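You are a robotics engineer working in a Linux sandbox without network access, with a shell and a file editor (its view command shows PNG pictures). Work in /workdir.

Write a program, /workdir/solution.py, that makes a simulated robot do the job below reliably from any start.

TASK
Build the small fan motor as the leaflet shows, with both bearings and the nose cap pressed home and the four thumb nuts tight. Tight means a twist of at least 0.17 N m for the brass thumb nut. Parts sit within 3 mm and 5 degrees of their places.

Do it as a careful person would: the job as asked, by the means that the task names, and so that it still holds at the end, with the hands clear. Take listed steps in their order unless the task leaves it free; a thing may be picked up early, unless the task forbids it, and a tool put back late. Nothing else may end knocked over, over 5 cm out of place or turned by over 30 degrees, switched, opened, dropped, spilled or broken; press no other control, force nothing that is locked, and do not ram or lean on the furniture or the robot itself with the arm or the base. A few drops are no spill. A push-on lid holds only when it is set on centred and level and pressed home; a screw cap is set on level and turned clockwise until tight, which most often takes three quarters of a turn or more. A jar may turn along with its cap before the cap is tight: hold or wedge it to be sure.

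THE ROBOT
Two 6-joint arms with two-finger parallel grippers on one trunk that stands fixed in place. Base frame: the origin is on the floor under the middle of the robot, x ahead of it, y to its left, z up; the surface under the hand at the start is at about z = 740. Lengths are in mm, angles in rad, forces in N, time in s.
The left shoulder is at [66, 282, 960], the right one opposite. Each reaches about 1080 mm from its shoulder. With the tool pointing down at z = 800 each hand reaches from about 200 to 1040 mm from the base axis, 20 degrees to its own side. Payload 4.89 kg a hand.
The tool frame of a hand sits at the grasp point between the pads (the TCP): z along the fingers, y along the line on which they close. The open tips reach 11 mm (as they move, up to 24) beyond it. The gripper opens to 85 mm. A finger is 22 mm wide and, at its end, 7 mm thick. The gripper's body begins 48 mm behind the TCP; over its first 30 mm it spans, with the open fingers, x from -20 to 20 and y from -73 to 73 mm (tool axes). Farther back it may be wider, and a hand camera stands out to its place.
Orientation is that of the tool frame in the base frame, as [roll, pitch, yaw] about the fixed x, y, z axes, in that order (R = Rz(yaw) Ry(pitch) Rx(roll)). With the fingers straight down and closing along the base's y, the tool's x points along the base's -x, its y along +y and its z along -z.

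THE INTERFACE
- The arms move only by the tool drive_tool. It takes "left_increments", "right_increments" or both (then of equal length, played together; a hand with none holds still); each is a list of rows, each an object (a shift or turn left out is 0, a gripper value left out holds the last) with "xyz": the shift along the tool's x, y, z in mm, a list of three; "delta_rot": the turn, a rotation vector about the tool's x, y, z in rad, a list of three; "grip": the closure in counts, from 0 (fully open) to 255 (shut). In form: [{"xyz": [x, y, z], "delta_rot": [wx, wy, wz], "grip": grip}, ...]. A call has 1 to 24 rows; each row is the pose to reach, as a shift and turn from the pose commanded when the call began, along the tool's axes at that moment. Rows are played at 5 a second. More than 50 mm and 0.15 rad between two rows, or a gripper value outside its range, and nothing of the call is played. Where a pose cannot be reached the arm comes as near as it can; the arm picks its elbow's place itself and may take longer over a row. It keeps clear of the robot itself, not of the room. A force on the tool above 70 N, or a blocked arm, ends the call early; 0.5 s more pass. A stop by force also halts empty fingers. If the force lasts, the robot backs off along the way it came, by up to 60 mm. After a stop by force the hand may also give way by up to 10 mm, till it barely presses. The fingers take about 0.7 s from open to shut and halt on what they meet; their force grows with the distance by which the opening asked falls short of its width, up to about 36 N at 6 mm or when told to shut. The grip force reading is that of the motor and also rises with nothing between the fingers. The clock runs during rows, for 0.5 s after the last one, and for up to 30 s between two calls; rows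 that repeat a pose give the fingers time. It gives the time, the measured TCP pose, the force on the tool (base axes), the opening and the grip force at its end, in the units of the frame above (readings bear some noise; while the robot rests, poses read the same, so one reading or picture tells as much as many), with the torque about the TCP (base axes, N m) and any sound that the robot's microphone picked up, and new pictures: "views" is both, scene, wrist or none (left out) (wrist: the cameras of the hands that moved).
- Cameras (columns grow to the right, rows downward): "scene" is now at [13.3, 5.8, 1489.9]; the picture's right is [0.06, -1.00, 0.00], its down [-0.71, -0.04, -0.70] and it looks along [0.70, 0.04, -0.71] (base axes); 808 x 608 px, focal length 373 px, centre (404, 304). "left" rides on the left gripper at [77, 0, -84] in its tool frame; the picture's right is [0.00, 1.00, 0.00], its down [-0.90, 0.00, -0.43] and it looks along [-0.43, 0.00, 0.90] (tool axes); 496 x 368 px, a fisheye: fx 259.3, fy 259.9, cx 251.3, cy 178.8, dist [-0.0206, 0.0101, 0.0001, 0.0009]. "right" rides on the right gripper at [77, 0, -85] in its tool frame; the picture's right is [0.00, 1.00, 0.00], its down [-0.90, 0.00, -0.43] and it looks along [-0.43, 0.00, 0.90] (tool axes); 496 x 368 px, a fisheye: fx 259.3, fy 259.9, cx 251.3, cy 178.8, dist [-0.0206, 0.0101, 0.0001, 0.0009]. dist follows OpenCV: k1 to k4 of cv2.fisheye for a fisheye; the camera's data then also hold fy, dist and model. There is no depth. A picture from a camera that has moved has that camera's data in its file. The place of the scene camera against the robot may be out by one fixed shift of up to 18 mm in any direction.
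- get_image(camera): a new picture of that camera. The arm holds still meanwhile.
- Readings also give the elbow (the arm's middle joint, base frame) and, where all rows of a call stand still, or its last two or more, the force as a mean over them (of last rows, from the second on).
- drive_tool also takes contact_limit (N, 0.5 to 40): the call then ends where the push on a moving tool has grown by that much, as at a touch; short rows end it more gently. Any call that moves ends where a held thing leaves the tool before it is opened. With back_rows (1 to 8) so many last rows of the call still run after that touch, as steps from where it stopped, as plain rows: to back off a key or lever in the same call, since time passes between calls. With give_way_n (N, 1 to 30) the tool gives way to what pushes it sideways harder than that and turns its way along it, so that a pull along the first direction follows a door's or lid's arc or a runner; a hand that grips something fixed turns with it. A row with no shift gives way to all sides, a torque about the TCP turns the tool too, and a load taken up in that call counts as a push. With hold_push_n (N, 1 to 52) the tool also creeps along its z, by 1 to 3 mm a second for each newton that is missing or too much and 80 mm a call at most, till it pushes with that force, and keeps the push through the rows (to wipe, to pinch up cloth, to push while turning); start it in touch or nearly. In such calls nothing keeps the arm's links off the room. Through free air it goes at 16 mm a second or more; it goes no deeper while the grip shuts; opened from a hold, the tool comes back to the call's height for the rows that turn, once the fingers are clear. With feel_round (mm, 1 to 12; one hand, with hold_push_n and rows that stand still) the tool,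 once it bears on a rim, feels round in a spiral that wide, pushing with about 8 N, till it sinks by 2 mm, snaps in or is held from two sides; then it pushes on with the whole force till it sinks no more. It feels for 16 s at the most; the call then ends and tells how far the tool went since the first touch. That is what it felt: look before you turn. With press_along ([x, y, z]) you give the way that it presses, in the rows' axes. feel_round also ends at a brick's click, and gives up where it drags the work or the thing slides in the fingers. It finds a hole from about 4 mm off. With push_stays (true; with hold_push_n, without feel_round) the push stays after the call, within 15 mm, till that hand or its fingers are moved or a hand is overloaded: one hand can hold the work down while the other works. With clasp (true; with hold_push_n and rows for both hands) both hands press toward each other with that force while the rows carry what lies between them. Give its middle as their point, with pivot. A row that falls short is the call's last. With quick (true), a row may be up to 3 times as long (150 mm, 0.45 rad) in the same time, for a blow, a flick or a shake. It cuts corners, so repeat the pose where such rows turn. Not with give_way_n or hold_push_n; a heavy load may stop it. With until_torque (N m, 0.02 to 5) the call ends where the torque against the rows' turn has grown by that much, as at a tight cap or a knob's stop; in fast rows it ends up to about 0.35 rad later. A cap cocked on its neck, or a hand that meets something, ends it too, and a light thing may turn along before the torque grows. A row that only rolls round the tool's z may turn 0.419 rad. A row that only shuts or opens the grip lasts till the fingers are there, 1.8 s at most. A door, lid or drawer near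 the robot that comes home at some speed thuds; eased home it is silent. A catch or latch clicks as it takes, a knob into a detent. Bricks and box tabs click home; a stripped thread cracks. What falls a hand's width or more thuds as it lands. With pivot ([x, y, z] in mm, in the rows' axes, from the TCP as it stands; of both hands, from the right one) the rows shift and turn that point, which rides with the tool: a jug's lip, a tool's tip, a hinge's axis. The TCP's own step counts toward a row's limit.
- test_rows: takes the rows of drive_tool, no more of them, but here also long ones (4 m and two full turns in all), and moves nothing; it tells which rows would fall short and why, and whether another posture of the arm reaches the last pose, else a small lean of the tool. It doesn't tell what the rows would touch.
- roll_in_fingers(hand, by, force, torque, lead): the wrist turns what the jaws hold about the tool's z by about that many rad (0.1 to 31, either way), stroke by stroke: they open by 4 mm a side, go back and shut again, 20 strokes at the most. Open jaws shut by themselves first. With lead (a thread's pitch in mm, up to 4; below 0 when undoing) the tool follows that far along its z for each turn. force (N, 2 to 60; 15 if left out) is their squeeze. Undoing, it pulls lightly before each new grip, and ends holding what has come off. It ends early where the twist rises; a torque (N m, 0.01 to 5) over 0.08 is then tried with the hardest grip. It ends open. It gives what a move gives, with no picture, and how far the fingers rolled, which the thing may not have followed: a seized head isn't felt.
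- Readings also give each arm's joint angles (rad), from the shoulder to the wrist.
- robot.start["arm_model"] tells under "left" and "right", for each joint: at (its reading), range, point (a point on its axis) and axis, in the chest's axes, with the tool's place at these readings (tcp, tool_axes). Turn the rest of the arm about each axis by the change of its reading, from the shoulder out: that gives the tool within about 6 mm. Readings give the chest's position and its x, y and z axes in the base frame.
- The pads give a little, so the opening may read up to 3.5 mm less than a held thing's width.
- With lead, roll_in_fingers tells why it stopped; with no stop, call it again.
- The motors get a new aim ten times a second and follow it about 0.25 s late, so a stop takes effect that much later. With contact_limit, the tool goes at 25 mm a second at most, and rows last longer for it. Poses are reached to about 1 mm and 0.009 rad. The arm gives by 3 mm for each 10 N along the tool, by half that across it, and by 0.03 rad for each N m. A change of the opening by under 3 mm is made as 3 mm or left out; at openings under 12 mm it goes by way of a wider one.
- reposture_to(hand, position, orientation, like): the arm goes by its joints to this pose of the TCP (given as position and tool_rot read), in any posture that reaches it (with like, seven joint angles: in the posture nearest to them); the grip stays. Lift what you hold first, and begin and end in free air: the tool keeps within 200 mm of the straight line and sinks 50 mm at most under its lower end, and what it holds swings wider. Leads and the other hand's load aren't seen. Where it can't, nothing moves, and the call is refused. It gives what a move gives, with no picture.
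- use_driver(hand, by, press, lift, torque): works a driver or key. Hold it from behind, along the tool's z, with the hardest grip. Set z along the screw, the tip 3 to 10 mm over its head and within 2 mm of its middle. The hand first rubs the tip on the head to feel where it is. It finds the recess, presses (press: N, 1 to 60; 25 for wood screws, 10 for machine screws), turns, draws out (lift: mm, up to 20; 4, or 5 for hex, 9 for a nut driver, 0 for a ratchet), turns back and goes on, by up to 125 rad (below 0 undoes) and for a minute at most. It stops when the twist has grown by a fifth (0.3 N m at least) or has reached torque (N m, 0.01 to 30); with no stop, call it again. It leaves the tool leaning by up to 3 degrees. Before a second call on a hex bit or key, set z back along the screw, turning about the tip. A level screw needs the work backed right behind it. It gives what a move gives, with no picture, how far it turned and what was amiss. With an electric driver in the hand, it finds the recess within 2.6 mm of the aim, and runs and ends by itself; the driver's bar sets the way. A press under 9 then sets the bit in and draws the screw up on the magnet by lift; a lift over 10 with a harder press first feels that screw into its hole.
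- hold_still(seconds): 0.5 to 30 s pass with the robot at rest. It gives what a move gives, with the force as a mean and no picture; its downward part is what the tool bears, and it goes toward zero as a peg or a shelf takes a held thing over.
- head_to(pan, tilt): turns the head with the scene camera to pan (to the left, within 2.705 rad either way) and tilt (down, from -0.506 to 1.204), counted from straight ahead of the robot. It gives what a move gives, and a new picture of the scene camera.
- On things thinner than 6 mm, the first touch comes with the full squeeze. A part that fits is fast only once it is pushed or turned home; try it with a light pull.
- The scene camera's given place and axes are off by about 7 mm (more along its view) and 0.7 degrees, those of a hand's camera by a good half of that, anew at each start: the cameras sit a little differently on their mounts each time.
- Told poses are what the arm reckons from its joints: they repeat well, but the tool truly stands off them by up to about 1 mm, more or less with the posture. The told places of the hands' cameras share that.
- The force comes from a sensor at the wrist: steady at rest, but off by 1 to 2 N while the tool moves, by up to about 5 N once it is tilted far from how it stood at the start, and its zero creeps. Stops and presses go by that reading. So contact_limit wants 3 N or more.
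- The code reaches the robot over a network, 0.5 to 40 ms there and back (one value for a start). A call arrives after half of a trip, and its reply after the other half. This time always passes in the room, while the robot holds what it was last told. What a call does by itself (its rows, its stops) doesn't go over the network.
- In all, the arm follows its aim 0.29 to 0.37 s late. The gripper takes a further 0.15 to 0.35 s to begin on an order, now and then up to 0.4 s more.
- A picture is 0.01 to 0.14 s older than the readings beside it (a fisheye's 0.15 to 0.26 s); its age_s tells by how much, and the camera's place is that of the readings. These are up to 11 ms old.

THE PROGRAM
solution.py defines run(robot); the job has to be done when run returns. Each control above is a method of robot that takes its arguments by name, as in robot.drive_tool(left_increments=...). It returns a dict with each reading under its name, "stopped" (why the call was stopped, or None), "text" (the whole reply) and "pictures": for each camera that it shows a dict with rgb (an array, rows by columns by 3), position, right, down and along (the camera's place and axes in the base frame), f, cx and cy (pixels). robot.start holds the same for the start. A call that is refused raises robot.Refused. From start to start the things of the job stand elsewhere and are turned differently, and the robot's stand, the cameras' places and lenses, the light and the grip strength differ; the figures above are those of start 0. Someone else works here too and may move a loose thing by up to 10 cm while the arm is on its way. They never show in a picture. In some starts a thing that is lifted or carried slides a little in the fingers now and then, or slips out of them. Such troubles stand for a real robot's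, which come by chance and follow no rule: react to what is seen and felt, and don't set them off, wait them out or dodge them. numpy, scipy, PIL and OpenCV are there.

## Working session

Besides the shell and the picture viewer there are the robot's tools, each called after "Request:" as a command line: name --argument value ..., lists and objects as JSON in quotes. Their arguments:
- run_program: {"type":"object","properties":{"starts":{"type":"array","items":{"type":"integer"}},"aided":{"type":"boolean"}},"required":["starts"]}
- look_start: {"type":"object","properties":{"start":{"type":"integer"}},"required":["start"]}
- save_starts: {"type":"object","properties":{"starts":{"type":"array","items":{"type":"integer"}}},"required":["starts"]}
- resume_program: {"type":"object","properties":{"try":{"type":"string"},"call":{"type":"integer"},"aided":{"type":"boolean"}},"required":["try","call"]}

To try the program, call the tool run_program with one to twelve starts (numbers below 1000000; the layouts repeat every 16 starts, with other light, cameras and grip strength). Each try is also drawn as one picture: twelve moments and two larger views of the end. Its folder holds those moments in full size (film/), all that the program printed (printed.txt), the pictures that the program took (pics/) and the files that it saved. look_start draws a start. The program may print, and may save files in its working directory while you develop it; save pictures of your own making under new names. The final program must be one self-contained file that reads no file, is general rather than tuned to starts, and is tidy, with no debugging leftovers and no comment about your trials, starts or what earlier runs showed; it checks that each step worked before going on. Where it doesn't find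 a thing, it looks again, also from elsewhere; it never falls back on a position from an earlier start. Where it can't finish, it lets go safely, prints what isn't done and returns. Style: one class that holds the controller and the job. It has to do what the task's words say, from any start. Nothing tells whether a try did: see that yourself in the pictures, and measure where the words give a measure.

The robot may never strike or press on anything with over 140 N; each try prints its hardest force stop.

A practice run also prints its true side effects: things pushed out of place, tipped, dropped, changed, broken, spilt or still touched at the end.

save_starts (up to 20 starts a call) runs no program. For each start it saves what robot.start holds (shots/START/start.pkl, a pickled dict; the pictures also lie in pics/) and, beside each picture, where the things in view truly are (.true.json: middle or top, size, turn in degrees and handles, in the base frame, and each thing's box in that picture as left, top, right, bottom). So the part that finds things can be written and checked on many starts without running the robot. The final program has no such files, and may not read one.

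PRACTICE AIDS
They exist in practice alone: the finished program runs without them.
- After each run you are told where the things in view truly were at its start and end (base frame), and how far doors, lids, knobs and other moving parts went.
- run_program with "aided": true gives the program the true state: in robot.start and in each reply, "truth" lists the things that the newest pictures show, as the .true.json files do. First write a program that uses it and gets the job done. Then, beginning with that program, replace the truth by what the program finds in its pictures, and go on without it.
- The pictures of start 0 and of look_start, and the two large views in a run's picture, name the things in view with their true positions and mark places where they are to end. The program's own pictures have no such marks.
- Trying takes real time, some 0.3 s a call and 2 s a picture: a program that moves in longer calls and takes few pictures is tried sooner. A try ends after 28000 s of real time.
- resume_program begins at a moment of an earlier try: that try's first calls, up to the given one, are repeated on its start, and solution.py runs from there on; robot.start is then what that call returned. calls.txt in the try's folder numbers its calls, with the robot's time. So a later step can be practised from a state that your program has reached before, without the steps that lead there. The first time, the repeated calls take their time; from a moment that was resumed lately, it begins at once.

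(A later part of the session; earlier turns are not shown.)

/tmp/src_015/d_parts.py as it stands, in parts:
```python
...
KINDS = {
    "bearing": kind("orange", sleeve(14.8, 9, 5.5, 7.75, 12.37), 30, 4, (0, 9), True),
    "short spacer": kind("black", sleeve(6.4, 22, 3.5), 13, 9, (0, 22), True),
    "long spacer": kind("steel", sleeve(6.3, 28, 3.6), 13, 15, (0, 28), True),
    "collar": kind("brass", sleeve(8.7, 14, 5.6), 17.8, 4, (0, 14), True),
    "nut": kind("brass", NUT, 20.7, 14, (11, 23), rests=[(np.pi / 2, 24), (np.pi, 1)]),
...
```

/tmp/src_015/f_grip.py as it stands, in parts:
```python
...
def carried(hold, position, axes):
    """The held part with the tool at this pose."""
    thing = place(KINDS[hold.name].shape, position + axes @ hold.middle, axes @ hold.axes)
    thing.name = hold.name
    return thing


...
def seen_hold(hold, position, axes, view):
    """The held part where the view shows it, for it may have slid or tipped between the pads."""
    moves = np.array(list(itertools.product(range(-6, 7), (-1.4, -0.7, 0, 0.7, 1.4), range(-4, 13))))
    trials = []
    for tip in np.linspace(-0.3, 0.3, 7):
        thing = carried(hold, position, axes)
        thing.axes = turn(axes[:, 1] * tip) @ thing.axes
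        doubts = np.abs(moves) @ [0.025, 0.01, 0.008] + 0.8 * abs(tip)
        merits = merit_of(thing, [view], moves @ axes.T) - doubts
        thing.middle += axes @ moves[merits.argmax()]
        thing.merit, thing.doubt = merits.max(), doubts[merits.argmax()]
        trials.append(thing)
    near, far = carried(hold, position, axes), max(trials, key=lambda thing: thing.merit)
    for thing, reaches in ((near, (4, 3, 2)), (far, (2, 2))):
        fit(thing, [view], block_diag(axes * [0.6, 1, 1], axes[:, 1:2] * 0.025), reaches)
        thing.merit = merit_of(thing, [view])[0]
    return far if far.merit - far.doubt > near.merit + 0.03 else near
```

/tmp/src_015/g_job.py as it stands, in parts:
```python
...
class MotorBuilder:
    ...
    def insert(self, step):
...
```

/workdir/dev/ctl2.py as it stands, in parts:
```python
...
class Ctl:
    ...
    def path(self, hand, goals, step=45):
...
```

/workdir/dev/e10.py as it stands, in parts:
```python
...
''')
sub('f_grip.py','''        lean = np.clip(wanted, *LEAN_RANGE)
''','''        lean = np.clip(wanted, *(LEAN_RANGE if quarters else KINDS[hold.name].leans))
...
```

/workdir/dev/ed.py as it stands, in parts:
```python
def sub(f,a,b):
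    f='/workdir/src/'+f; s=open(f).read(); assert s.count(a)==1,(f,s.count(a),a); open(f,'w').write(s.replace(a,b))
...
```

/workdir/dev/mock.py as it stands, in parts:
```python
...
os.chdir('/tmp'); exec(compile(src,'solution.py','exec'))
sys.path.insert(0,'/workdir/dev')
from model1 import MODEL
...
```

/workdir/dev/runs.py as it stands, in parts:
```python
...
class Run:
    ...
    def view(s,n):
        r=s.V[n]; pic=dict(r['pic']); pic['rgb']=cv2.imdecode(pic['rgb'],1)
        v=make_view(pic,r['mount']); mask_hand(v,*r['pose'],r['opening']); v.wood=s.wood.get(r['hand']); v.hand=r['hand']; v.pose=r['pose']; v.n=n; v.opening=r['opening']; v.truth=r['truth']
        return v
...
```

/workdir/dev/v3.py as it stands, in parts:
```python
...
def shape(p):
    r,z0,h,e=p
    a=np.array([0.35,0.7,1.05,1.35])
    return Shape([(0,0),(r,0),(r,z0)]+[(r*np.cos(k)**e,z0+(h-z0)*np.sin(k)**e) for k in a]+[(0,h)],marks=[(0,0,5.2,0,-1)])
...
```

```bash
cd /workdir; cat src/a_head.py src/b_cam.py src/d_parts.py; cat dev/u7.py; cat dev/runs.py
```

```text
"""Builds the small fan motor of the leaflet with two arms and their hand cameras."""
import itertools
from collections import Counter
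from functools import cached_property
from types import SimpleNamespace

import cv2
import numpy as np
from scipy.linalg import block_diag
from scipy.ndimage import maximum_filter
from scipy.sparse.csgraph import dijkstra
from scipy.spatial import cKDTree
from scipy.spatial.transform import Rotation

HANDS = ("left", "right")
SIDE = {"left": 1.0, "right": -1.0}
UP = np.array([0.0, 0.0, 1.0])
TOOL_DOWN = np.diag([-1.0, 1.0, -1.0])
CAMERA_IN_TOOL = np.array([77.0, 0.0, -84.5])
TABLE_Z, BOARD_Z = 740.0, 752.0
LEAN_RANGE = (-1.05, 0.52)
CELL = 5.0
QUARTER = np.array([[0.0, 1, 0], [-1, 0, 0], [0, 0, 1]])


def turn(vector):
    return Rotation.from_rotvec(vector).as_matrix()


def rotvec(matrix):
    return Rotation.from_matrix(matrix).as_rotvec()


def unit(v):
    return v / (np.linalg.norm(v, axis=-1, keepdims=True) + 1e-12)


def wrap(angle, period=2 * np.pi):
    return (angle + period / 2) % period - period / 2


def tool_axes(yaw, lean=0.0):
    """Fingers down, turned by yaw; a positive lean points them away from the camera's side."""
    return turn(UP * yaw) @ turn([0.0, -lean, 0.0]) @ TOOL_DOWN


def yaw_of(axes):
    return np.arctan2(-axes[0, 1], axes[1, 1])


def lean_of(axes, up=UP):
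    x, _, z = up @ axes
    return np.arctan2(-x, -z)


def chain(model, joints):
    """Tool position and axes at these joint angles, with each joint's axis and point."""
    axis, point = np.array(model["axis"]), np.array(model["point"])
    turns = turn(axis * (joints - model["at"])[:, None])
    axes, shift = np.eye(3), np.zeros(3)
    for i in range(len(joints)):
        own = point[i] - turns[i] @ point[i]
        axis[i], point[i] = axes @ axis[i], axes @ point[i] + shift
        shift, axes = shift + axes @ own, axes @ turns[i]
    return axes @ model["tcp"] + shift, axes @ np.transpose(model["tool_axes"]), axis, point


def solve_joints(model, position, axes):
    """Joint angles for a tool pose (chest frame) in the starting posture, or None."""
    joints = np.array(model["at"])
    for _ in range(25):
        at, now, axis, point = chain(model, joints)
        error = np.r_[(position - at) / 300, rotvec(axes @ now.T)]
        if np.abs(error).max() < 1e-3:
            joints[-1] = wrap(joints[-1])
            return joints
        jacobian = np.hstack([np.cross(axis, at - point) / 300, axis]).T
        step = jacobian.T @ np.linalg.solve(jacobian @ jacobian.T + 1e-4 * np.eye(6), error)
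        joints = joints + step * min(1.0, 0.6 / np.abs(step).max())
        joints[3] = max(joints[3], 0.1)
    return None


def tip_depth(opening):
    """How far the fingertips reach beyond the TCP."""
    return 24 - 0.92 * (57.15 - np.sqrt(57.15 ** 2 - (opening / 2 - 4.85) ** 2))


def hand_boxes(opening):
    """Low and high corners of boxes that enclose the hand: fingers, palm, then body, camera and wrist."""
    inner, tip = opening / 2, tip_depth(opening)
    finger = np.array([[[-11, inner, tip - 40], [11, inner + 7.5, tip]],
                       [[-9, inner, tip - 40], [9, inner + 15, tip - 15]],
                       [[-14, inner, -50], [14, inner + 32, tip - 38]],
                       [[-20, inner - 3, -50], [20, inner + 15, tip - 38]]])
    other = np.sort(finger * [1, -1, 1], axis=1)
    rest = [[[-20, -73, -80], [20, 73, -48]], [[-40, -40, -160], [40, 40, -78]],
            [[35, -25, -130], [100, 25, -68]], [[-60, -60, -330], [60, 60, -160]]]
    return np.concatenate([finger, other, rest])


def lattice(low, high):
    return np.array(list(itertools.product(*np.linspace(low, high, 7).T)))


def cells(points):
    """Indices of the points in a map of the bench."""
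    return tuple(np.moveaxis(np.clip(points[..., :2] // CELL + [0, 200], 0, 399).astype(int), -1, 0))


def corners(boxes):
    picks = np.array(list(itertools.product((0, 1), repeat=3)))
    return boxes[:, picks, np.arange(3)]


def make_view(picture, mount=np.zeros(6)):
    """A hand camera's picture with its pose; mount is the camera's error (mm, then 5 mrad units)."""
    left, _, right = np.linalg.svd(np.column_stack([picture[k] for k in ("right", "down", "along")]))
    view = SimpleNamespace(
        told_origin=np.array(picture["position"], float), told_axes=left @ right, dist=picture["dist"],
        focal=np.array([picture["f"], picture["fy"]]), centre=np.array([picture["cx"], picture["cy"]]),
        rgb=cv2.GaussianBlur(picture["rgb"].astype(np.float32), (0, 0), 0.6))
    view.free = np.zeros(view.rgb.shape[:2], np.float32)
    rows, columns = np.indices(view.free.shape)
    view.free[4:-4, 4:-4] = (np.hypot(columns - view.centre[0], rows - view.centre[1]) < 252)[4:-4, 4:-4]
    view.grain = edge_directions(view.rgb)
    remount(view, mount)
    return view


def edge_directions(rgb):
    """Each pixel's edge normal as a doubled angle; its length goes from 0 (plain) to 1 (a clear edge)."""
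    tones = np.log(rgb + 25)
    tones = 2 * tones - tones.mean(axis=2, keepdims=True)
    x, y = (cv2.Sobel(tones, cv2.CV_32F, *order, scale=1 / 8) for order in ((1, 0), (0, 1)))
    tensor = np.stack([(x * x - y * y).mean(axis=2), 2 * (x * y).mean(axis=2), (x * x + y * y).mean(axis=2)], axis=2)
    return tensor[..., :2] / (tensor[..., 2:] + 0.035 ** 2)


def remount(view, mount):
    view.mount = mount
    view.origin = view.told_origin + view.told_axes @ mount[:3]
    view.axes = view.told_axes @ turn(mount[3:] / 200)


def hide(view, points, margin=3):
    """Leaves the hull of these points out of the usable part of the picture."""
    hidden = np.zeros(view.free.shape, np.uint8)
    cv2.fillConvexPoly(hidden, cv2.convexHull(project(view, points).round().astype(np.int32)), 1)
    view.free[cv2.dilate(hidden, np.ones((2 * margin + 1,) * 2)) > 0] = 0


def mask_hand(view, position, axes, opening):
    for box in corners(hand_boxes(opening)[:9]) @ axes.T + position:
        lines = box[:, None, None] + np.linspace(0, 1, 4)[:, None] * (box - box[:, None])[:, :, None]
        hide(view, lines.reshape(-1, 3))


def project(view, points):
    q = (points - view.origin) @ view.axes
    radius = np.hypot(q[..., 0], q[..., 1]) + 1e-9
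    angle = np.arctan2(radius, q[..., 2])
    bent = angle * np.polyval([*view.dist[::-1], 1.0], angle * angle)
    return q[..., :2] * (bent / radius)[..., None] * view.focal + view.centre


def sample(image, pixels):
    """Bilinear look-up at pixels of any shape (..., 2); zero outside the picture."""
    flat = pixels.reshape(-1, 2).astype(np.float32)
    grid = np.pad(flat, ((0, -len(flat) % 512), (0, 0))).reshape(-1, 512, 2)
    values = cv2.remap(image, grid, None, cv2.INTER_LINEAR).reshape(-1, *image.shape[2:])
    return values[:len(flat)].reshape(pixels.shape[:-1] + image.shape[2:])


def kind(colour, shape, width, tip, waist, two_ended=False, turns=0, blob=None, heart=None, rests=(),
         leans=LEAN_RANGE):
    """The fingers take a part at this width, between the heights of its waist, with their ends at height tip.

    turns is its symmetry, if it isn't round. A large part is looked for as a blob of its colour: (height, size).
    heart is the height of its bulkiest piece. rests are the tilts at which it may lie on a flat top, each with the
    number of directions to try, and leans those of the tool at which it can be set down.
    """
    return SimpleNamespace(colour=colour, shape=shape, width=width, tip=tip, waist=waist, two_ended=two_ended,
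                           turns=turns, blob=blob, heart=heart or shape.height / 2, leans=leans,
                           rests=rests or ([] if turns else [(np.pi / 2, 24)]))


def sleeve(radius, height, *circles):
    marks = [(0, 0, r, z, side) for r in circles for z, side in ((0, -1), (height, 1))]
    return Shape([(0, 0), (radius, 0), (radius, height), (0, height)], marks=marks)


def block(length, width, height, **look):
    return Shape([(0, 0), (0, height)], (length / 2, width / 2, 0, 0, height), **look)


def holes(x, y, radius, z):
    return [(a, b, radius, z, 1) for a, b in ((x, y), (-y, x), (-x, -y), (y, -x))]


NUT = Shape([(0, 0), (6, 0), (6, 11), (10.1, 11), (10.1, 23.4), (9.5, 24), (0, 24)],
            marks=[(0, 0, 3.3, 0, -1), (0, 0, 3.1, 24, 1)])
CAP = Shape([(0, 0), (10.8, 0), (10.8, 13.5), (10.1, 16.8), (8.3, 19.6), (5.4, 21.7), (2.4, 22.8), (0, 23)],
            marks=[(0, 0, 5.2, 0, -1)])
ROTOR = Shape([(0, 0), (5, 0), (5, 9), (6.8, 9), (6.8, 11), (18, 11), (18, 14), (20.3, 14), (20.3, 34), (18, 34),
               (18, 36.8), (6.8, 36.8), (6.8, 71), (4.9, 71), (4.9, 126.5), (0, 126.5)], spacing=3)
STATOR = Shape([(21.4, 10.5), (23, 10.5), (23, 5), (26, 0), (31, 0), (34.5, 5), (34.5, 32), (33, 35.5), (29, 37),
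                (25, 35.5), (23, 32), (23, 26.5), (21.4, 26.5)],
               (39.7, 39.7, 5.9, 10.5, 26.5), holes(31, 31, 3.5, 26.5), 3.5)
PLATE = Shape([(8.2, 0), (18.8, 0), (18.8, 17.7), (15.7, 17.7), (15.7, 11), (8.2, 11)], (39.7, 39.7, 5.8, 0, 6),
              holes(31, 31, 3.5, 6) + holes(28, 0, 5.5, 6), 3.5)
FAN_SWEEP = Shape([(0, 0), (16, 0), (64, 2), (64, 16), (16, 14), (16, 22), (0, 22)])
FAN_HUB = Shape([(0, 0), (1, 0), (1, 22), (0, 22)], marks=[(0, 0, 5.4, 22, 1), (0, 0, 15.8, 22, 1)], bulk=FAN_SWEEP)
KINDS = {
    "bearing": kind("orange", sleeve(14.8, 9, 5.5, 7.75, 12.37), 30, 4, (0, 9), True),
    "short spacer": kind("black", sleeve(6.4, 22, 3.5), 13, 9, (0, 22), True),
    "long spacer": kind("steel", sleeve(6.3, 28, 3.6), 13, 15, (0, 28), True),
    "collar": kind("brass", sleeve(8.7, 14, 5.6), 17.8, 4, (0, 14), True),
    "nut": kind("brass", NUT, 20.7, 14, (11, 23), rests=[(np.pi / 2, 24), (np.pi, 1)]),
    "cap": kind("black", CAP, 22, 5, (0, 15), rests=[(np.pi / 2, 24), (2.1, 12), (2.57, 12), (np.pi, 1)]),
    "fan": kind("blue", FAN_HUB, 32, 15, (15, 22), False, 5, (12, 26)),
    "stator": kind("copper", STATOR, 80, 11, (11, 26), True, 4, (33, 28)),
    "plate": kind("grey", PLATE, 80, 1, (0, 6), False, 4, (6, 20)),
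    "rotor": kind("grey", ROTOR, 10, 95, (71, 126), blob=(36, 9), heart=24, rests=[(1.65, 72)], leans=(-1.3, 1.0)),
}
# Bounds of brightness, red over green and green over blue (logarithms), counted from the board's wood.
COLOURS = {
    "orange": ((-1.2, 0.12, -0.2), (0.5, 1.2, 1.2)),
    "copper": ((-1.5, 0.2, -0.1), (0.5, 1.2, 1.2)),
    "brass": ((-1.6, -0.25, 0.2), (0.7, 0.35, 3.0)),
    "black": ((-9.0, -0.4, -0.6), (-0.9, 0.08, 0.1)),
    "steel": ((-1.1, -0.25, -0.35), (0.5, 0.02, -0.04)),
    "grey": ((-0.9, -0.3, -0.35), (1.0, -0.07, -0.16)),
    "blue": ((-1.5, -2.0, -2.0), (1.0, -0.2, -0.5)),
}
SURE, CERTAIN = 0.35, 0.5
GREEN = np.array([1.0, -1.0, 0.0])
BASE = Shape([(0, 0), (0, 10)], (59.6, 59.6, 0, 5.4, 10), spacing=4, crease=0, tint=GREEN)
BARE_BASE = Shape(BASE.profile, BASE.slab, [(0, 0, 19.2, 22.7, 1), (0, 0, 15.05, 22.7, 1)], 4, 0, GREEN)
BOARD = block(310, 780, 12, spacing=10, crease=1)
FIXTURES = [(block(41, 41, 8), 85, 160)] + [(sleeve(4, 9), x, y) for x in (-60, -120) for y in (-335, -270, 270, 335)]
LEAFLET = block(297, 420, 1, spacing=10, crease=0, bulk=Shape([(0, 0), (0, 1)], (148.5, 210, 0, -90, 1), spacing=12))
LEAFLET_SLOPE = 1.27
STUD, SEAT = sleeve(3, 90), sleeve(19.2, 12)
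STUDS = ((-31, -31), (31, 31), (-31, 31), (31, -31))
BASE_TOP, STUD_TOP, SHAFT_TOP = 764.0, 854.0, 897.0
PITCH, STROKE, PUSH = 1.0, 2.1, 55.0


def step(name, home, mouth, sight, rest=None, spot=(0, 0), guide=0.0, press=None):
    """One part's way in, as heights of its foot: it enters at mouth, slides down to rest and ends at home.

    sight is the least merit with which it shows there, guide the top of the stud or shaft that rises into the hand,
    and press the opening to press it with.
    """
    return SimpleNamespace(name=name, home=home, mouth=mouth, sight=sight, rest=rest or home, spot=spot, guide=guide,
                           press=press)


STEPS = [
    step("bearing", 769, 776, 0.45, 772, press=0),
    *[step("short spacer", 764, STUD_TOP, 0.22, spot=stud, guide=STUD_TOP) for stud in STUDS],
    step("stator", 775, 843.5, 0.38),
    step("rotor", 770, 788, 0.35),
    *[step("long spacer", 802, STUD_TOP, 0.25, spot=stud, guide=STUD_TOP) for stud in STUDS],
    step("plate", 830, STUD_TOP, 0.4, guide=SHAFT_TOP),
    step("bearing", 841, SHAFT_TOP, 0.41, 844, guide=SHAFT_TOP, press=14),
    *[step("nut", 836, STUD_TOP, 0.35, 842, spot=stud, guide=STUD_TOP) for stud in STUDS],
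    step("collar", 850, SHAFT_TOP, 0.28, guide=SHAFT_TOP),
    step("fan", 864, SHAFT_TOP, 0.14, guide=SHAFT_TOP),
    step("cap", 887, SHAFT_TOP, 0.25, 888.5, press=0),
]
from runs import *
rng=np.random.default_rng(0); res={}
for run in sys.argv[1:]:
    r=Run(run)
    for t in r.T:
        if t['tag']=='carried' and not (run=='013_start32' and (t['n']>210 or 167<t['n']<180)) and not (run=='013_start37' and t['n']==69):
            v=r.view(t['n']); p,ax=v.pose; hold=SimpleNamespace(**t['hold']); true=carried(hold,p,ax)
            for k in range(2):
                h=SimpleNamespace(**t['hold'])
                if k:
                    h.middle=h.middle-[rng.normal()*0.7,0,rng.uniform(2,8)]; h.axes=turn([0,rng.normal()*0.05,0])@h.axes
                th=seen_hold(h,p,ax,v)
                foot=(to_base(th,np.zeros(3))-to_base(true,np.zeros(3)))@ax
                d=(th.middle-carried(h,p,ax).middle)@ax; tip=rotvec(th.axes@carried(h,p,ax).axes.T)@ax[:,1]
                alarm=np.hypot(d[0],d[2])>2.5 or abs(tip)>0.08
                if alarm and not k: print(run,t['n'],t['name'],d,round(tip,2))
                res.setdefault((t['name'],k>0),[]).append([foot[0],foot[2],rotvec(th.axes@true.axes.T)@ax[:,1],th.merit,alarm,foot[1]])
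for k,e in sorted(res.items()):
    e=np.array(e); print(k,len(e),'rms',np.sqrt((e[:,:3]**2).mean(0)),'max',abs(e[:,:3]).max(0),'merit',e[:,3].min().round(2),np.median(e[:,3]).round(2),'alarm',e[:,4].mean().round(2),'y',e[:,5].std().round(2))
from data import *
from t2 import draw
def records(run):
    out=[]
    with open(f'/workdir/runs/{run}/views.pkl','rb') as f:
        try:
            while True: out.append(pickle.load(f))
        except (EOFError,pickle.UnpicklingError): pass
    return out
class Run:
    def __init__(s,run):
        s.name=run; s.R=records(run); s.V={r['n']:r for r in s.R if r['tag']=='view'}; s.T=[r for r in s.R if r['tag']!='view']
        s.wood=s.T[0]['wood'] if s.T else {}
        s.board=place(BOARD,*s.T[0]['board']) if s.T else None
        if s.T: s.fixed=[place(sh,to_base(s.board,np.array([*sp,BOARD.height+sh.height/2])),s.board.axes) for sh,*sp in FIXTURES]; s.board.slabs=[(s.fixed[0],760.),(s.base(),BASE_TOP)]
    def view(s,n):
        r=s.V[n]; pic=dict(r['pic']); pic['rgb']=cv2.imdecode(pic['rgb'],1)
        v=make_view(pic,r['mount']); mask_hand(v,*r['pose'],r['opening']); v.wood=s.wood.get(r['hand']); v.hand=r['hand']; v.pose=r['pose']; v.n=n; v.opening=r['opening']; v.truth=r['truth']
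        return v
    def views(s,a,b): return [s.view(n) for n in range(a,b+1)]
    def base(s,t=None,hand='left'): return place(BASE,*(t or s.T[0])['base'][hand])
    def thing(s,t):
        th=place(KINDS[t['name']].shape,t['middle'],t['axes'].copy()); th.name=t['name']; return th
def crop(v,p,h=40,sz=220):
    c=project(v,np.array(p,float)); k=sz/(2*h)
    A=np.array([[k,0,sz/2-k*c[0]],[0,k,sz/2-k*c[1]]]); return cv2.warpAffine((v.rgb[...,::-1]*1.2).clip(0,255).astype(np.uint8),A,(sz,sz),flags=cv2.INTER_CUBIC)
def builder(r,n=None,robot=False):
    """A builder with the model of the bench as it was at view n of a recorded run (loose parts from the log)."""
    B=MotorBuilder.__new__(MotorBuilder); T=[t for t in r.T if n is None or t['n']<=n] or r.T[:1]
    B.base={h:r.base(T[-1],h) for h in HANDS}; B.built=STEPS[:T[-1]['built']] if n else []; B.loose=[]; B.board=r.board; B.fixed=r.fixed; B.misses=[]; B.hold=None; B.hand=None
    B.tell=lambda *a:None; B.say=lambda *a:None; B.wood=r.wood
    B.leaflet=find_leaflet(r.views(15,38),r.board)
    st=pickle.load(open('/workdir/shots/0/start.pkl','rb')); B.model=st['arm_model']; B.state=dict(st); B.aim={h:B.pose(h) for h in HANDS}
    for t in T if n else []:
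        if t['tag'] in('found','examine','down','at part'):
            B.loose=[o for o in B.loose if np.linalg.norm((o.middle-t['middle'])[:2])>12]
            if t['tag']!='at part':
                th=r.thing(t); th.merit=t.get('merit',None) or merit_in_log(r,t); B.loose.append(th)
    return B
def merit_in_log(r,t):
    import re
    if not hasattr(r,'M'):
        L=[l for l in open(f'/workdir/runs/{r.name}/log.txt') if re.search(r' tilt \d+ m ',l)]
        r.M={id(x):float(re.search(r' tilt \d+ m ([-\d.]+)',l)[1]) for x,l in zip(r.T,L)}
    return r.M[id(t)]
def show(T):
    for t in sorted(T,key=lambda t:(t.name,-t.merit)): print('   ',t.name,t.middle.round(1),'tilt %.0f'%np.degrees(np.arccos(np.clip(t.axes[2,2],-1,1))),'m %.2f'%t.merit)
```

```bash
cd /workdir; cat src/c_shapes.py; cat dev/harness.py; ls runs | tail -30; du -sh runs; df -h /workdir | tail -1
```

```text
def openness(height, eye):
    """From 0 for a face seen edge-on to 1 for one in clear view; height is that of the eye over the face."""
    return np.clip(3.5 * height / np.linalg.norm(eye), 0, 1)


class Shape:
    """A turned body (a closed profile of radius and height), a chamfered slab and circles drawn on them.

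    slab is (half length, half width, chamfer, bottom, top); a mark is (x, y, radius, height, side it faces).
    bulk is the shape that it takes up, where that is more than what is matched in pictures.
    """

    def __init__(self, profile, slab=None, marks=(), spacing=2.2, crease=0.5, tint=None, bulk=None):
        self.profile = np.array(profile, float)
        self.slab, self.marks, self.spacing, self.crease, self.tint = slab, marks, spacing, crease, tint
        self.bulk = bulk or self
        self.height = max(self.profile[:, 1].max(), slab[4] if slab else 0)
        self.radius = self.profile[:, 0].max()
        self.reach = np.hypot(*slab[:2]) - 0.7 * slab[2] if slab else self.radius
        self.solid = np.zeros((int(4 * self.height) + 3, int(4 * self.radius) + 3), np.uint8)
        cv2.fillPoly(self.solid, [(4 * self.profile + [0, 1]).round().astype(np.int32)], 1)
        self.solid = cv2.erode(self.solid, np.ones((5, 5)))

    def contains(self, points):
        x, y, z = np.moveaxis(points, -1, 0)
        rho = np.hypot(x, y)
        rows, columns = np.clip(4 * z + 1, 0, len(self.solid) - 1), np.minimum(4 * rho, self.solid.shape[1] - 1)
        inside = self.solid[rows.astype(int), columns.astype(int)] > 0
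        if self.slab:
            length, width, chamfer, bottom, top = self.slab
            inside |= ((abs(x) < length - 0.5) & (abs(y) < width - 0.5) & (z > bottom + 0.5) & (z < top - 0.5)
                       & (abs(x) + abs(y) < length + width - chamfer - 0.7) & (rho > self.profile[:, 0].min()))
        return inside

    @cached_property
    def skin(self):
        """Points all over the surface."""
        pitch = max(3.0, 0.6 * self.spacing)
        pieces = []
        for start, end in zip(self.profile, np.roll(self.profile, -1, axis=0)):
            for radius, z in np.linspace(start, end, int(np.linalg.norm(end - start) / pitch) + 2)[:-1]:
                angle = np.linspace(0, 2 * np.pi, int(2 * np.pi * radius / pitch) + 2)[1:]
                pieces.append(np.column_stack([radius * np.cos(angle), radius * np.sin(angle), 0 * angle + z]))
        if self.slab:
            length, width, chamfer, bottom, top = self.slab
            spans = (-length, length), (-width, width), (bottom, top)
            ticks = [np.linspace(low, high, int((high - low) / pitch) + 2) for low, high in spans]
            box = np.stack(np.meshgrid(*ticks), -1).reshape(-1, 3)
            pieces.append(box[(abs(box[:, :2]).sum(axis=1) <= length + width - chamfer) & ~self.contains(box)])
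        return np.vstack(pieces)

    def ring(self, radius, z, phase=0.0, x=0.0, y=0.0):
        count = int(np.clip(2 * np.pi * radius / self.spacing, 10, 48))
        angle = phase + (np.arange(count) + 0.5) * 2 * np.pi / count
        out = np.stack([np.cos(angle), np.sin(angle), np.zeros(count)], axis=1)
        return radius * out + [x, y, z], out @ QUARTER * (2 * np.pi * radius / count), out

    def line(self, start, end, weight):
        count = int(np.clip(np.linalg.norm(end - start) / self.spacing, 1, 28))
        step = (end - start) / count
        return start + (np.arange(count)[:, None] + 0.5) * step, np.tile(step, (count, 1)), np.full(count, weight)

    def turned_edges(self, eye):
        distance, phase = np.hypot(*eye[:2]) + 1e-6, np.arctan2(eye[1], eye[0])
        runs = np.roll(self.profile, -1, axis=0) - self.profile
        normals = unit(runs[:, ::-1] * [1, -1])
        for i, (radius, z) in enumerate(self.profile):
            if radius == 0:
                continue
            points, steps, out = self.ring(radius, z, phase)
            facing = [n[0] * (out @ eye - radius) + n[1] * (eye[2] - z) for n in (normals[i - 1], normals[i])]
            crease = self.crease * (normals[i - 1] @ normals[i] < 0.5) * openness(np.minimum(*facing), eye)
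            rim = 1.0 if normals[i - 1] @ runs[i] < 0 else 0.0
            yield points, steps, np.where(facing[0] * facing[1] < 0, rim, crease)
            if normals[i, 0] > 0.1:
                cosine = (radius - normals[i, 1] / normals[i, 0] * (eye[2] - z)) / distance
                for angle in phase + np.arccos(cosine) * np.array([-1, 1]) if abs(cosine) < 1 else ():
                    spoke = np.array([[np.cos(angle), np.sin(angle), 0], UP])
                    yield self.line(self.profile[i] @ spoke, (self.profile[i] + runs[i]) @ spoke, 1.0)

    def slab_edges(self, eye):
        length, width, chamfer, bottom, top = self.slab
        corner = np.array([[length, width - chamfer, 0], [length - chamfer, width, 0]])
        around = np.vstack([corner, corner[::-1] * [-1, 1, 1], -corner, corner[::-1] * [1, -1, 1]])
        for start, end in zip(around, np.roll(around, -1, axis=0)):
            side = (eye - start) @ ((start - end) @ QUARTER) > 0
            for z, face in ((top, eye[2] > top), (bottom, eye[2] < bottom)):
                yield self.line(start + UP * z, end + UP * z, 1.0 if side != face else self.crease * side)

    def outline(self, eye):
        """Points, steps along the edge and weights of the edges seen from eye, in the shape's own frame."""
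        pieces = [*self.turned_edges(eye), *(self.slab_edges(eye) if self.slab else ())]
        for x, y, radius, z, side in self.marks:
            points, steps, _ = self.ring(radius, z, 0.0, x, y)
            pieces.append((points, steps, np.full(len(points), openness(side * (eye[2] - z), eye))))
        points, steps, weights = (np.concatenate(column) for column in zip(*pieces))
        points, steps, weights = points[weights > 0], steps[weights > 0], weights[weights > 0]
        depths = np.geomspace(1.0, max(self.height, 2 * self.radius), 14)[:, None, None]
        seen = ~self.contains(points + depths * unit(eye - points)).any(axis=0)
        return points[seen], steps[seen], weights[seen]


def place(shape, middle, axes=np.eye(3)):
    """A shape at a pose; axes[:, 2] runs from its foot to its top."""
    return SimpleNamespace(shape=shape, middle=np.array(middle, float), axes=axes)


def to_base(thing, points):
    return thing.middle + (points - UP * thing.shape.height / 2) @ thing.axes.T


def to_own(thing, points):
    return (points - thing.middle) @ thing.axes + UP * thing.shape.height / 2


def seen_edges(thing, view):
    """The thing's outline in a view: points, pixels, normals to the right of its way, and weights."""
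    points, steps, weights = thing.shape.outline(to_own(thing, view.origin))
    points = to_base(thing, points)
    pixels = project(view, points)
    along = project(view, points + steps @ thing.axes.T / 10) - pixels
    weights = weights * np.minimum(10 * np.linalg.norm(along, axis=1) / 2, 1) * sample(view.free, pixels)
    return points, pixels, unit(along[:, ::-1] * [-1, 1]), weights


def find_edges(view, pixels, normals, reach, tint=None):
    """The nearest strong edge along each normal, as an offset in pixels and a weight."""
    steps = np.arange(-reach - 1, reach + 1.01, 0.5)
    places = pixels[:, None] + steps[:, None] * normals[:, None]
    colours = sample(view.rgb, places)
    slope = (colours[:, 2:] - colours[:, :-2]) / (colours.mean(axis=(1, 2)) + 25)[:, None, None]
    if tint is None:
        slope = np.hypot(slope.mean(axis=2), 2 * slope.std(axis=2))
    else:
        slope = np.abs(slope @ tint)
    steps, rows = steps[1:-1], np.arange(len(pixels))
    peak = (slope[:, 1:-1] >= slope[:, 2:]) & (slope[:, 1:-1] >= slope[:, :-2])
    merit = peak * slope[:, 1:-1] * np.exp(-0.7 * (steps[1:-1] / reach) ** 2)
    best = merit.argmax(axis=1) + 1
    before, top, after = (slope[rows, best + k] for k in (-1, 0, 1))
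    offset = steps[best] + 0.25 * np.clip((after - before) / (2 * top - before - after + 1e-6), -1, 1)
    weight = np.clip(top / 0.08, 0, 1) * (merit.max(axis=1) > 0) * sample(view.free, places).min(axis=1)
    return offset, weight


def pixel_rates(view, points, pixels):
    """How the pixels move for each millimetre that the points move: (3, points, 2)."""
    return (project(view, points + 0.01 * np.eye(3)[:, None]) - pixels) / 0.01


def fit(thing, views, slack, reaches=(3, 2, 2), mount_slack=0.0):
    """Moves the thing until its outline lies on the pictures' edges; returns the share of it that does.

    slack is a 6 x n matrix of the shifts and turns that it may make. With mount_slack the views'
    common camera mount is fitted as well.
    """
    slack = block_diag(slack, mount_slack * np.eye(6))
    gone, share = np.zeros(slack.shape[1]), 0.0
    for reach in reaches:
        rows, misses, weights, wanted = [], [], [], 0.0
        for view in views:
            points, pixels, normals, seen = seen_edges(thing, view)
            if seen.sum() < 3:
                continue
            offset, weight = find_edges(view, pixels, normals, reach, thing.shape.tint)
            rate = (pixel_rates(view, points, pixels) * normals).sum(axis=2).T
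            rows.append(np.hstack([rate, np.cross(points - thing.middle, rate), -rate @ view.axes,
                                   np.cross(rate, points - view.origin) @ view.axes / 200]) @ slack)
            misses.append(offset)
            weights.append(weight * seen)
            wanted += seen.sum()
        if not rows:
            return 0.0
        rows, misses, weights = np.vstack(rows), np.concatenate(misses), np.concatenate(weights)
        step = np.zeros(len(gone))
        for scale in reach / np.array([1, 2, 3, 3, 3]):
            trust = weights / (1 + ((misses - rows @ step) / scale) ** 2)
            stiffness = rows.T @ (rows * trust[:, None]) + np.eye(len(step))
            step = np.linalg.solve(stiffness, rows.T @ (misses * trust) - gone)
        gone, change = gone + step, slack @ step
        thing.middle, thing.axes = thing.middle + change[:3], turn(change[3:6]) @ thing.axes
        for view in views if mount_slack else ():
            remount(view, view.mount + change[6:])
        share = (weights * (np.abs(misses - rows @ step) < 0.8)).sum() / wanted
    return share


def support(thing, views, shifts=np.zeros((1, 3))):
    """For each shift of the thing, how well the pictures' edges run along its outline, and that outline's length."""
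    total, length = np.zeros(len(shifts)), 0.0
    for view in views:
        points, pixels, normals, weights = seen_edges(thing, view)
        if weights.sum() < 3:
            continue
        x, y = normals.T
        grain = sample(view.grain, pixels + np.tensordot(shifts, pixel_rates(view, points, pixels), 1))
        wanted = np.stack([x * x - y * y, 2 * x * y], axis=1) * weights[:, None]
        total += grain.reshape(len(shifts), -1) @ wanted.ravel()
        length += weights.sum()
    return total, length


import re, pickle, time, traceback, io
np.set_printoptions(suppress=True, linewidth=250, precision=2)
_NAMES = {'short spacer': 'short spacer', 'long spacer': 'long spacer', 'shaft collar': 'collar', 'sealed bearing': 'bearing', 'brass thumb nut': 'nut',
          'wound stator': 'stator', 'motor front plate': 'plate', 'cage rotor': 'rotor', 'blue fan': 'fan'}
_log = open('log.txt', 'w'); _views = open('views.pkl', 'wb'); _n = dict(calls=0, views=0, t0=time.time())
def _fmt(a):
    if isinstance(a, (float, np.floating)): return '%.2f' % a
    if isinstance(a, (tuple, list)): return '(' + ' '.join(map(_fmt, a)) + ')'
    if isinstance(a, SimpleNamespace): return ' '.join(f'{k}={_fmt(v)}' for k, v in vars(a).items())
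    return str(a).replace('\n', '|')
def _say(self, *a):
    print(f"c{_n['calls']} v{_n['views']} t{self.state['time_s']:.0f} r{time.time() - _n['t0']:.0f}", *map(_fmt, a), file=_log, flush=True)
def _tell(self, tag, thing, *a):
    near = [t for t in self.state.get('truth', []) if _NAMES.get(t['name'], t['name']).endswith(thing.name) and np.linalg.norm(t['centre'] - thing.middle) < 40]
    t = min(near, key=lambda t: np.linalg.norm(t['centre'] - thing.middle)) if near else None
    _say(self, tag, thing.name, thing.middle.round(1), 'tilt %.0f' % np.degrees(np.arccos(np.clip(thing.axes[2, 2], -1, 1))), 'm', getattr(thing, 'merit', 0.0),
         f"[true {(t['centre'] - thing.middle).round(1)} t{t['tilt']}]" if t else '', *a)
    pickle.dump(dict(tag=tag, n=_n['views'], name=thing.name, middle=thing.middle.copy(), axes=thing.axes.copy(), true=t, hold=self.hold and vars(self.hold),
                     base={h: (b.middle, b.axes) for h, b in self.base.items()}, board=self.board and (self.board.middle, self.board.axes),
                     wood=self.wood, built=len(self.built)), _views); _views.flush()
def _keep(self, view, hand):
    _n['views'] += 1
    pic = dict(self.state['pictures'][hand]); pic['rgb'] = cv2.imencode('.png', pic['rgb'])[1]
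    pickle.dump(dict(tag='view', n=_n['views'], pic=pic, hand=hand, mount=self.mount[hand], pose=self.pose(hand), opening=self.state[hand + '_opening'],
                     truth=self.state.get('truth')), _views); _views.flush()
MotorBuilder.say, MotorBuilder.tell, MotorBuilder.keep = _say, _tell, _keep
class _Counted:
    def __init__(self, robot): self._r = robot
    def __getattr__(self, k):
        v = getattr(self._r, k)
        if k in ('start', 'Refused') or not callable(v): return v
        def f(**kw):
            r = v(**kw); _n['calls'] += 1
            for key in r:
                if key == 'heard' and r[key]: print('   SOUND', _n['calls'], r[key], file=_log, flush=True)
            if _n['calls'] == 3: print('KEYS', list(r), file=_log)
            return r
        return f
_run = run
def run(robot):
    try: _run(_Counted(robot))
    except Exception: print(traceback.format_exc()[-700:]); traceback.print_exc(file=_log); _log.flush()
    print('real %.0f s cpu %.0f s' % (time.time() - _n['t0'], time.process_time()))
# deliberate drops, to practise finding a fallen part again: stator's place in the layout -> kinds to drop and where on the way
_DROPS = {(571.8, 4.0): {'rotor': 0.15}, (468.6, 66.1): {'rotor': 0.3, 'cap': 0.6}, (539.1, 155.4): {'rotor': 0.05, 'fan': 0.3, 'nut': 0.62},
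          (804.0, 211.5): {'stator': 0.3, 'plate': 0.3, 'long spacer': 0.65}}
_move = MotorBuilder.move
def _drop_move(self, *goals, **kw):
    if 'drops' not in _n and self.loose:
        st = [t for t in self.loose if t.name == 'stator']
        _n['drops'] = next((dict(v) for k, v in _DROPS.items() if st and np.linalg.norm(st[0].middle[:2] - k) < 6), {})
    if self.hold and len(goals) > 5 and self.hold.name in _n.get('drops', {}) and np.linalg.norm((goals[-1][0] - self.base[self.hand].middle)[:2]) < 60:
        share = _n['drops'].pop(self.hold.name)
        _move(self, *goals[:max(int(share * len(goals)), 1) + 1], pace=30)
        name, width, self.hold = self.hold.name, self.hold.width, None
        _say(self, 'DELIBERATE DROP', name, self.pose(self.hand)[0])
        self.shift(0, opening=width + 40, rest=5)
        if name == 'rotor':
            self.shift(self.aim[self.hand][1][:, 1] * 45, pace=15, contact_limit=30)
        raise Setback(f'the {name} slipped out of the fingers')
    return _move(self, *goals, **kw)
MotorBuilder.move = _drop_move
013_start41
013_start42
013_start43
013_start44
013_start45
013_start47
014_start32
014_start33
014_start34
014_start35
014_start36
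014_start38
014_start39
014_start40
014_start41
014_start43
014_start46
014_start47
015_start48
015_start51
015_start52
015_start53
015_start55
015_start56
015_start57
015_start58
015_start59
015_start60
015_start61
015_start63
5.6G	runs
/dev/vda        252G  7.1G   75G   9% /
```

```bash
cd /workdir; grep -n "rotor" runs/015_start58/log.txt | cut -c1-200 | head -40; cat dev/u3.py; cat dev/ed.py
```

```text
7:c32 v38 t87 r734 found rotor [582.6 -68.4 815.3] tilt 0 m 0.60 [true [ 0.4 -0.6 -0.3] t0]
143:c175 v78 t562 r1655 === STEP 6 rotor
144:c178 v80 t574 r1672 examine rotor [582.1 -68.7 815.3] tilt 0 m 0.61 [true [ 0.9 -0.3 -0.3] t0] [-0.52 -0.27 -0.  ] (0.59 0.56)
146:c179 v81 t579 r1683 examine rotor [582.1 -68.6 815.3] tilt 0 m 0.62 [true [ 0.9 -0.4 -0.3] t0] [-0.02  0.08 -0.  ] (0.59 0.56 0.55)
148:c181 v81 t584 r1692 at part rotor [582.1 -68.6 815.3] tilt 0 m 0.62 [true [ 0.9 -0.4 -0.3] t0] [-0.17 -0.17 -0.1 ]
149:c182 v81 t586 r1698 held name=rotor middle=[ 0.05  0.   55.75] axes=[[-1.  0. -0.]| [ 0.  1.  0.]| [ 0.  0. -1.]] width=10 lean=0.00 twist=0.00 9.50 38.90
151:c184 v82 t594 r1720 carried rotor [ 708.9 -119.2  929.6] tilt 0 m 0.00 [true [  1.1  -0.8 -25.6] t0]
152:c184 v82 t594 r1720 hold rotor [0.16 0.   0.37] 0.00 0.19
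154:c186 v82 t599 r1733 mouth rotor [ 709.5 -119.5  858.6] tilt 0 m 0.00 [true [  0.5  -0.5 -25.6] t0] [-0.64 -0.07 -0.  ] 0.00
166:c196 v83 t629 r1901 carried rotor [ 708.6 -120.2  929.3] tilt 0 m 0.00 [true [  1.4  -0.8 -23.3] t1]
167:c196 v83 t629 r1901 hold rotor [0.11 0.   0.17] 0.00 0.19
170:c198 v83 t634 r1913 mouth rotor [ 709.8 -120.   872.6] tilt 0 m 0.00 [true [  1.2  -1.  -23.6] t1] [-1.13  0.52 -0.  ] 0.00
182:c207 v83 t654 r2016 SETBACK the rotor does not go in
183:c207 v83 t654 r2016 === STEP 6 rotor
186:c209 v84 t661 r2034 carried rotor [623.6   1.2 840.6] tilt 0 m 0.00 [true [  1.4  -1.2 -23.6] t1]
187:c209 v84 t661 r2034 SLID rotor [ 2.99 -0.   12.79] 0.00 0.42
190:c210 v85 t663 r2040 carried rotor [624.3   1.4 840.5] tilt 0 m 0.00 [true [  3.7  -0.4 -10.5] t1]
191:c210 v85 t663 r2040 hold rotor [0.49 0.   1.76] 0.01 0.48
193:c211 v85 t666 r2046 down rotor [624.    1.8 823.9] tilt 1 m 0.00 [true [ 4.  -0.8 -8.9] t1] [ 0.01  0.63 10.41]
194:c219 v87 t690 r2090 examine rotor [627.1  -0.5 815.3] tilt 0 m 0.61 [true [ 0.9  0.5 -0.3] t0] [ 3.13 -2.3   0.  ] (0.58 0.57)
196:c226 v90 t713 r2134 examine rotor [626.5   0.3 815.3] tilt 0 m 0.62 [true [ 1.5 -0.3 -0.3] t0] [-0.59  0.77  0.  ] (0.56 0.57 0.58)
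198:c228 v90 t718 r2142 at part rotor [626.5   0.3 815.3] tilt 0 m 0.62 [true [ 1.5 -0.3 -0.3] t0] [ 0.38 -0.38 -0.2 ]
199:c229 v90 t720 r2150 held name=rotor middle=[ 0.26  0.   55.55] axes=[[-1.  0.  0.]| [ 0.  1.  0.]| [-0.  0. -1.]] width=10 lean=-0.00 twist=0.00 9.50 38.70
201:c232 v91 t729 r2172 carried rotor [ 708.5 -119.5  929.4] tilt 0 m 0.00 [true [ 0.5 -0.5 -0.4] t0]
202:c232 v91 t729 r2172 hold rotor [0.14 0.   0.25] 0.00 0.42
204:c234 v91 t734 r2183 mouth rotor [ 708.6 -119.5  856.3] tilt 0 m 0.00 [true [ 1.4 -0.5 -0.3] t0] [ 0.38  0.19 -0.  ] 0.00
207:c238 v92 t741 r2205 confirm rotor [ 709.  -119.4  833.2] tilt 0 m 0.00 [true [ 1.  -0.6 -0.2] t0] 0.57
# survey regression on recorded runs
from runs import *
NEED={n:sum(s.name==n for s in STEPS) for n in KINDS}
def report(tag,T,t0):
    s=''
    for n in KINDS:
        m=sorted([round(float(t.merit),2) for t in T if t.name==n],reverse=True)
        s+=f" {n[:5]}:{min(m[:NEED[n]]) if len(m)>=NEED[n] else 'MISSING'}"+(f"|{m[NEED[n]]}x{len(m)-NEED[n]}" if len(m)>NEED[n] else '')
    print(tag,round(time.time()-t0),s,flush=True)
def job(s):
    t0=time.time(); r=Run(s); V=r.views(15,38)
    B=MotorBuilder.__new__(MotorBuilder); B.base={h:r.base() for h in HANDS}; B.built=[]; B.loose=[]; B.board=r.board; B.fixed=r.fixed; B.tell=lambda *a:None
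    B.leaflet=find_leaflet(V,r.board)
    B.add_parts(V,r.board.middle+[25,0,0],(230,530)); report(s,B.loose,t0)
    pickle.dump([(t.name,t.middle,t.axes,t.merit) for t in B.loose],open(f'/tmp/det_{s}.pkl','wb'))
    for t in B.loose:
        if covers(r.base(),t.middle,30) or t.name=='cap' and not stands(t): print('   ',t.name,t.middle,t.axes[:,2],round(t.merit,2))
if __name__=='__main__':
    for s in sys.argv[1:]: job(s)
def sub(f,a,b):
    f='/workdir/src/'+f; s=open(f).read(); assert s.count(a)==1,(f,s.count(a),a); open(f,'w').write(s.replace(a,b))
def between(f,a,b,new):
    f='/workdir/src/'+f; s=open(f).read(); assert s.count(a)==1,(f,s.count(a),a); i=s.index(a); j=s.index(b,i+len(a)) if b else len(s); open(f,'w').write(s[:i]+new+s[j:])
```

```bash
cd /workdir/dev; cat > /tmp/fix1.py <<'EOF'
import sys; sys.path.insert(0,'/workdir/dev')
from ed import *
sub('f_grip.py','''    moves = np.array(list(itertools.product(range(-6, 7), (-1.4, -0.7, 0, 0.7, 1.4), range(-4, 13))))
''','''    slides = range(-4, max(13, int(0.3 * KINDS[hold.name].shape.height)))
    moves = np.array(list(itertools.product(range(-6, 7), (-1.4, -0.7, 0, 0.7, 1.4), slides)))
''')
sub('f_grip.py','''        doubts = np.abs(moves) @ [0.025, 0.01, 0.008] + 0.8 * abs(tip)
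''','''        doubts = np.minimum(np.abs(moves), 12) @ [0.025, 0.01, 0.008] + 0.8 * abs(tip)
''')
EOF
python3 /tmp/fix1.py
cat > u7b.py <<'EOF'
from runs import *
import glob
for run in sys.argv[1:]:
    r=Run(run)
    for t in r.T:
        if t['tag']=='carried' and t['name']=='rotor':
            v=r.view(t['n']); p,ax=v.pose; hold=SimpleNamespace(**t['hold']); c=carried(hold,p,ax)
            t0=time.time(); th=seen_hold(hold,p,ax,v)
            tr=t['true']
            print(run,t['n'],'seen',((th.middle-c.middle)@ax).round(1),'true',None if tr is None else ((tr['centre']-c.middle)@ax).round(1),'m %.2f'%th.merit,'%.1fs'%(time.time()-t0))
EOF
python3 u7b.py $(cd ../runs; ls -d 015_* 014_*)
```

```text
014_start32 78 seen [ 0.5 -0.4  0.6] true [-0.4 -0.2  0.1] m 0.53 0.1s
014_start32 79 seen [ 0.4 -0.5  0.5] true [-0.7 -0.5  0.3] m 0.50 0.1s
014_start33 78 seen [ 0.1 -0.2  0.2] true [-1.3  1.2  0.2] m 0.59 0.1s
014_start33 86 seen [ 0.1 -0.2  0.3] true [-1.2  0.5  0.4] m 0.57 0.1s
014_start33 87 seen [ 0.2 -0.2  0.6] true [-1.1  1.2  0. ] m 0.54 0.1s
014_start34 78 seen [-0.2 -0.3  0.2] true [-0.5  0.6  0.3] m 0.58 0.1s
014_start34 111 seen [-0.  -0.6 -0.1] true [2.6 0.6 2.7] m 0.06 0.1s
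014_start34 112 seen [-0.  -0.8 -0. ] true [2.1 0.8 2.6] m 0.07 0.1s
014_start34 123 seen [ 0.2 -0.6  1.4] true [-0.1  0.2 -1. ] m 0.51 0.1s
014_start34 124 seen [-0.4 -0.4  0.5] true [-0.2 -0.1 -0.3] m 0.58 0.1s
014_start34 128 seen [ 0.2 -0.1  0.8] true [-0.1  0.5 -0.5] m 0.57 0.1s
014_start34 129 seen [ 0.  -0.2  0.3] true [-0.7 -0.  -0.3] m 0.49 0.1s
014_start35 86 seen [ 0.1 -0.2  0.4] true [ 0.1 -0.2 -0.3] m 0.54 0.1s
014_start35 87 seen [-0.1 -0.1  0.5] true [-0.2  0.3 -0.1] m 0.48 0.1s
014_start36 93 seen [-0.1  0.3  1. ] true [ 0.3 -0.8 -0.4] m 0.62 0.1s
014_start36 94 seen [0.1 0.4 0.3] true [-0.2 -1.  -0.1] m 0.53 0.1s
014_start38 86 seen [-0.3 -0.4  0.2] true [-0.5  0.1 -0.1] m 0.50 0.1s
014_start38 94 seen [-0.2 -0.4 -0. ] true [-0.5 -0.4 -0.2] m 0.55 0.1s
014_start38 95 seen [-0.1  0.2  0.1] true [-0.2 -0.1 -0.8] m 0.51 0.1s
014_start39 84 seen [-0.1  0.4  0.8] true [-0.   0.3 -0.2] m 0.56 0.2s
014_start39 85 seen [0.1 0.1 0.5] true [ 0.1 -0.4  0.6] m 0.46 0.1s
014_start40 114 seen [ 0.1 -0.3  0.9] true [-0.5  0.3 -0.1] m 0.57 0.1s
014_start40 115 seen [0.6 0.1 0.8] true [0.2 0.2 0.5] m 0.50 0.1s
014_start41 94 seen [-0.3 -0.4  0.9] true [-0.6  0.2  0.2] m 0.61 0.1s
014_start41 95 seen [-0.4 -0.4 -0.1] true [-0.1  0.6 -0.5] m 0.52 0.1s
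014_start43 78 seen [-0.   0.   0.6] true [-0.4 -0.1  0.1] m 0.55 0.1s
014_start43 79 seen [ 0.  -0.1  0.4] true [ 0.  -0.3 -0.1] m 0.48 0.1s
014_start46 93 seen [-0.1 -0.1  0.7] true [ 0.9 -0.2  0.4] m 0.57 0.1s
014_start46 94 seen [-0.2 -0.2  0.5] true [ 1.2 -0.3 -0.3] m 0.44 0.1s
014_start47 95 seen [0.  0.4 0.7] true [-0.5 -0.4  0. ] m 0.51 0.1s
014_start47 96 seen [0.1 0.5 0.6] true [ 0.3 -1.1 -0.2] m 0.37 0.1s
015_start48 73 seen [-0.  -0.1  0.6] true [ 0.6 -0.   0.1] m 0.52 0.1s
015_start51 86 seen [ 0.2 -0.   0.1] true [ 0.3 -0.3 -0.1] m 0.49 0.1s
015_start52 101 seen [-0.2 -0.1  0.4] true [ 0.9 -0.1 -0.4] m 0.53 0.1s
015_start53 85 seen [0.8 0.3 2.2] true [ 0.2 -0.8  3.7] m 0.45 0.1s
015_start55 72 seen [0.4 0.  0.9] true [ 0.6 -0.1 -0.4] m 0.50 0.1s
015_start56 92 seen [-0.2 -0.1  0.5] true [-0.5  0.8 -0. ] m 0.52 0.1s
015_start57 112 seen [-0.2  0.5  0.1] true [ 0.4 -0.1 -0.1] m 0.48 0.1s
015_start58 82 seen [ 0.4 -0.  22. ] true [-0.9 -0.8 25.6] m 0.48 0.1s
015_start58 83 seen [ 0.2 -0.5 21.5] true [-1.2 -0.8 23.3] m 0.46 0.1s
015_start58 84 seen [ 0.3 -0.7 22.9] true [-1.3 -1.2 23.6] m 0.53 0.1s
015_start58 85 seen [ 0.5 -0.2  1.8] true [-3.7 -0.4 10.5] m 0.48 0.1s
015_start58 91 seen [0.1 0.4 0.3] true [-0.5 -0.5  0.4] m 0.42 0.1s
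015_start59 72 seen [-0.   0.6  0.4] true [-1.   0.5  0.3] m 0.53 0.1s
015_start60 86 seen [0.2 0.  0.4] true [ 0.  -0.8  0.5] m 0.47 0.1s
015_start61 79 seen [-0.3 -0.1 -0. ] true [ 0.3 -0.3 -0.6] m 0.49 0.1s
015_start63 77 seen [-0.2 -0.   0.3] true [ 0.3  0.4 -0.4] m 0.45 0.1s
```

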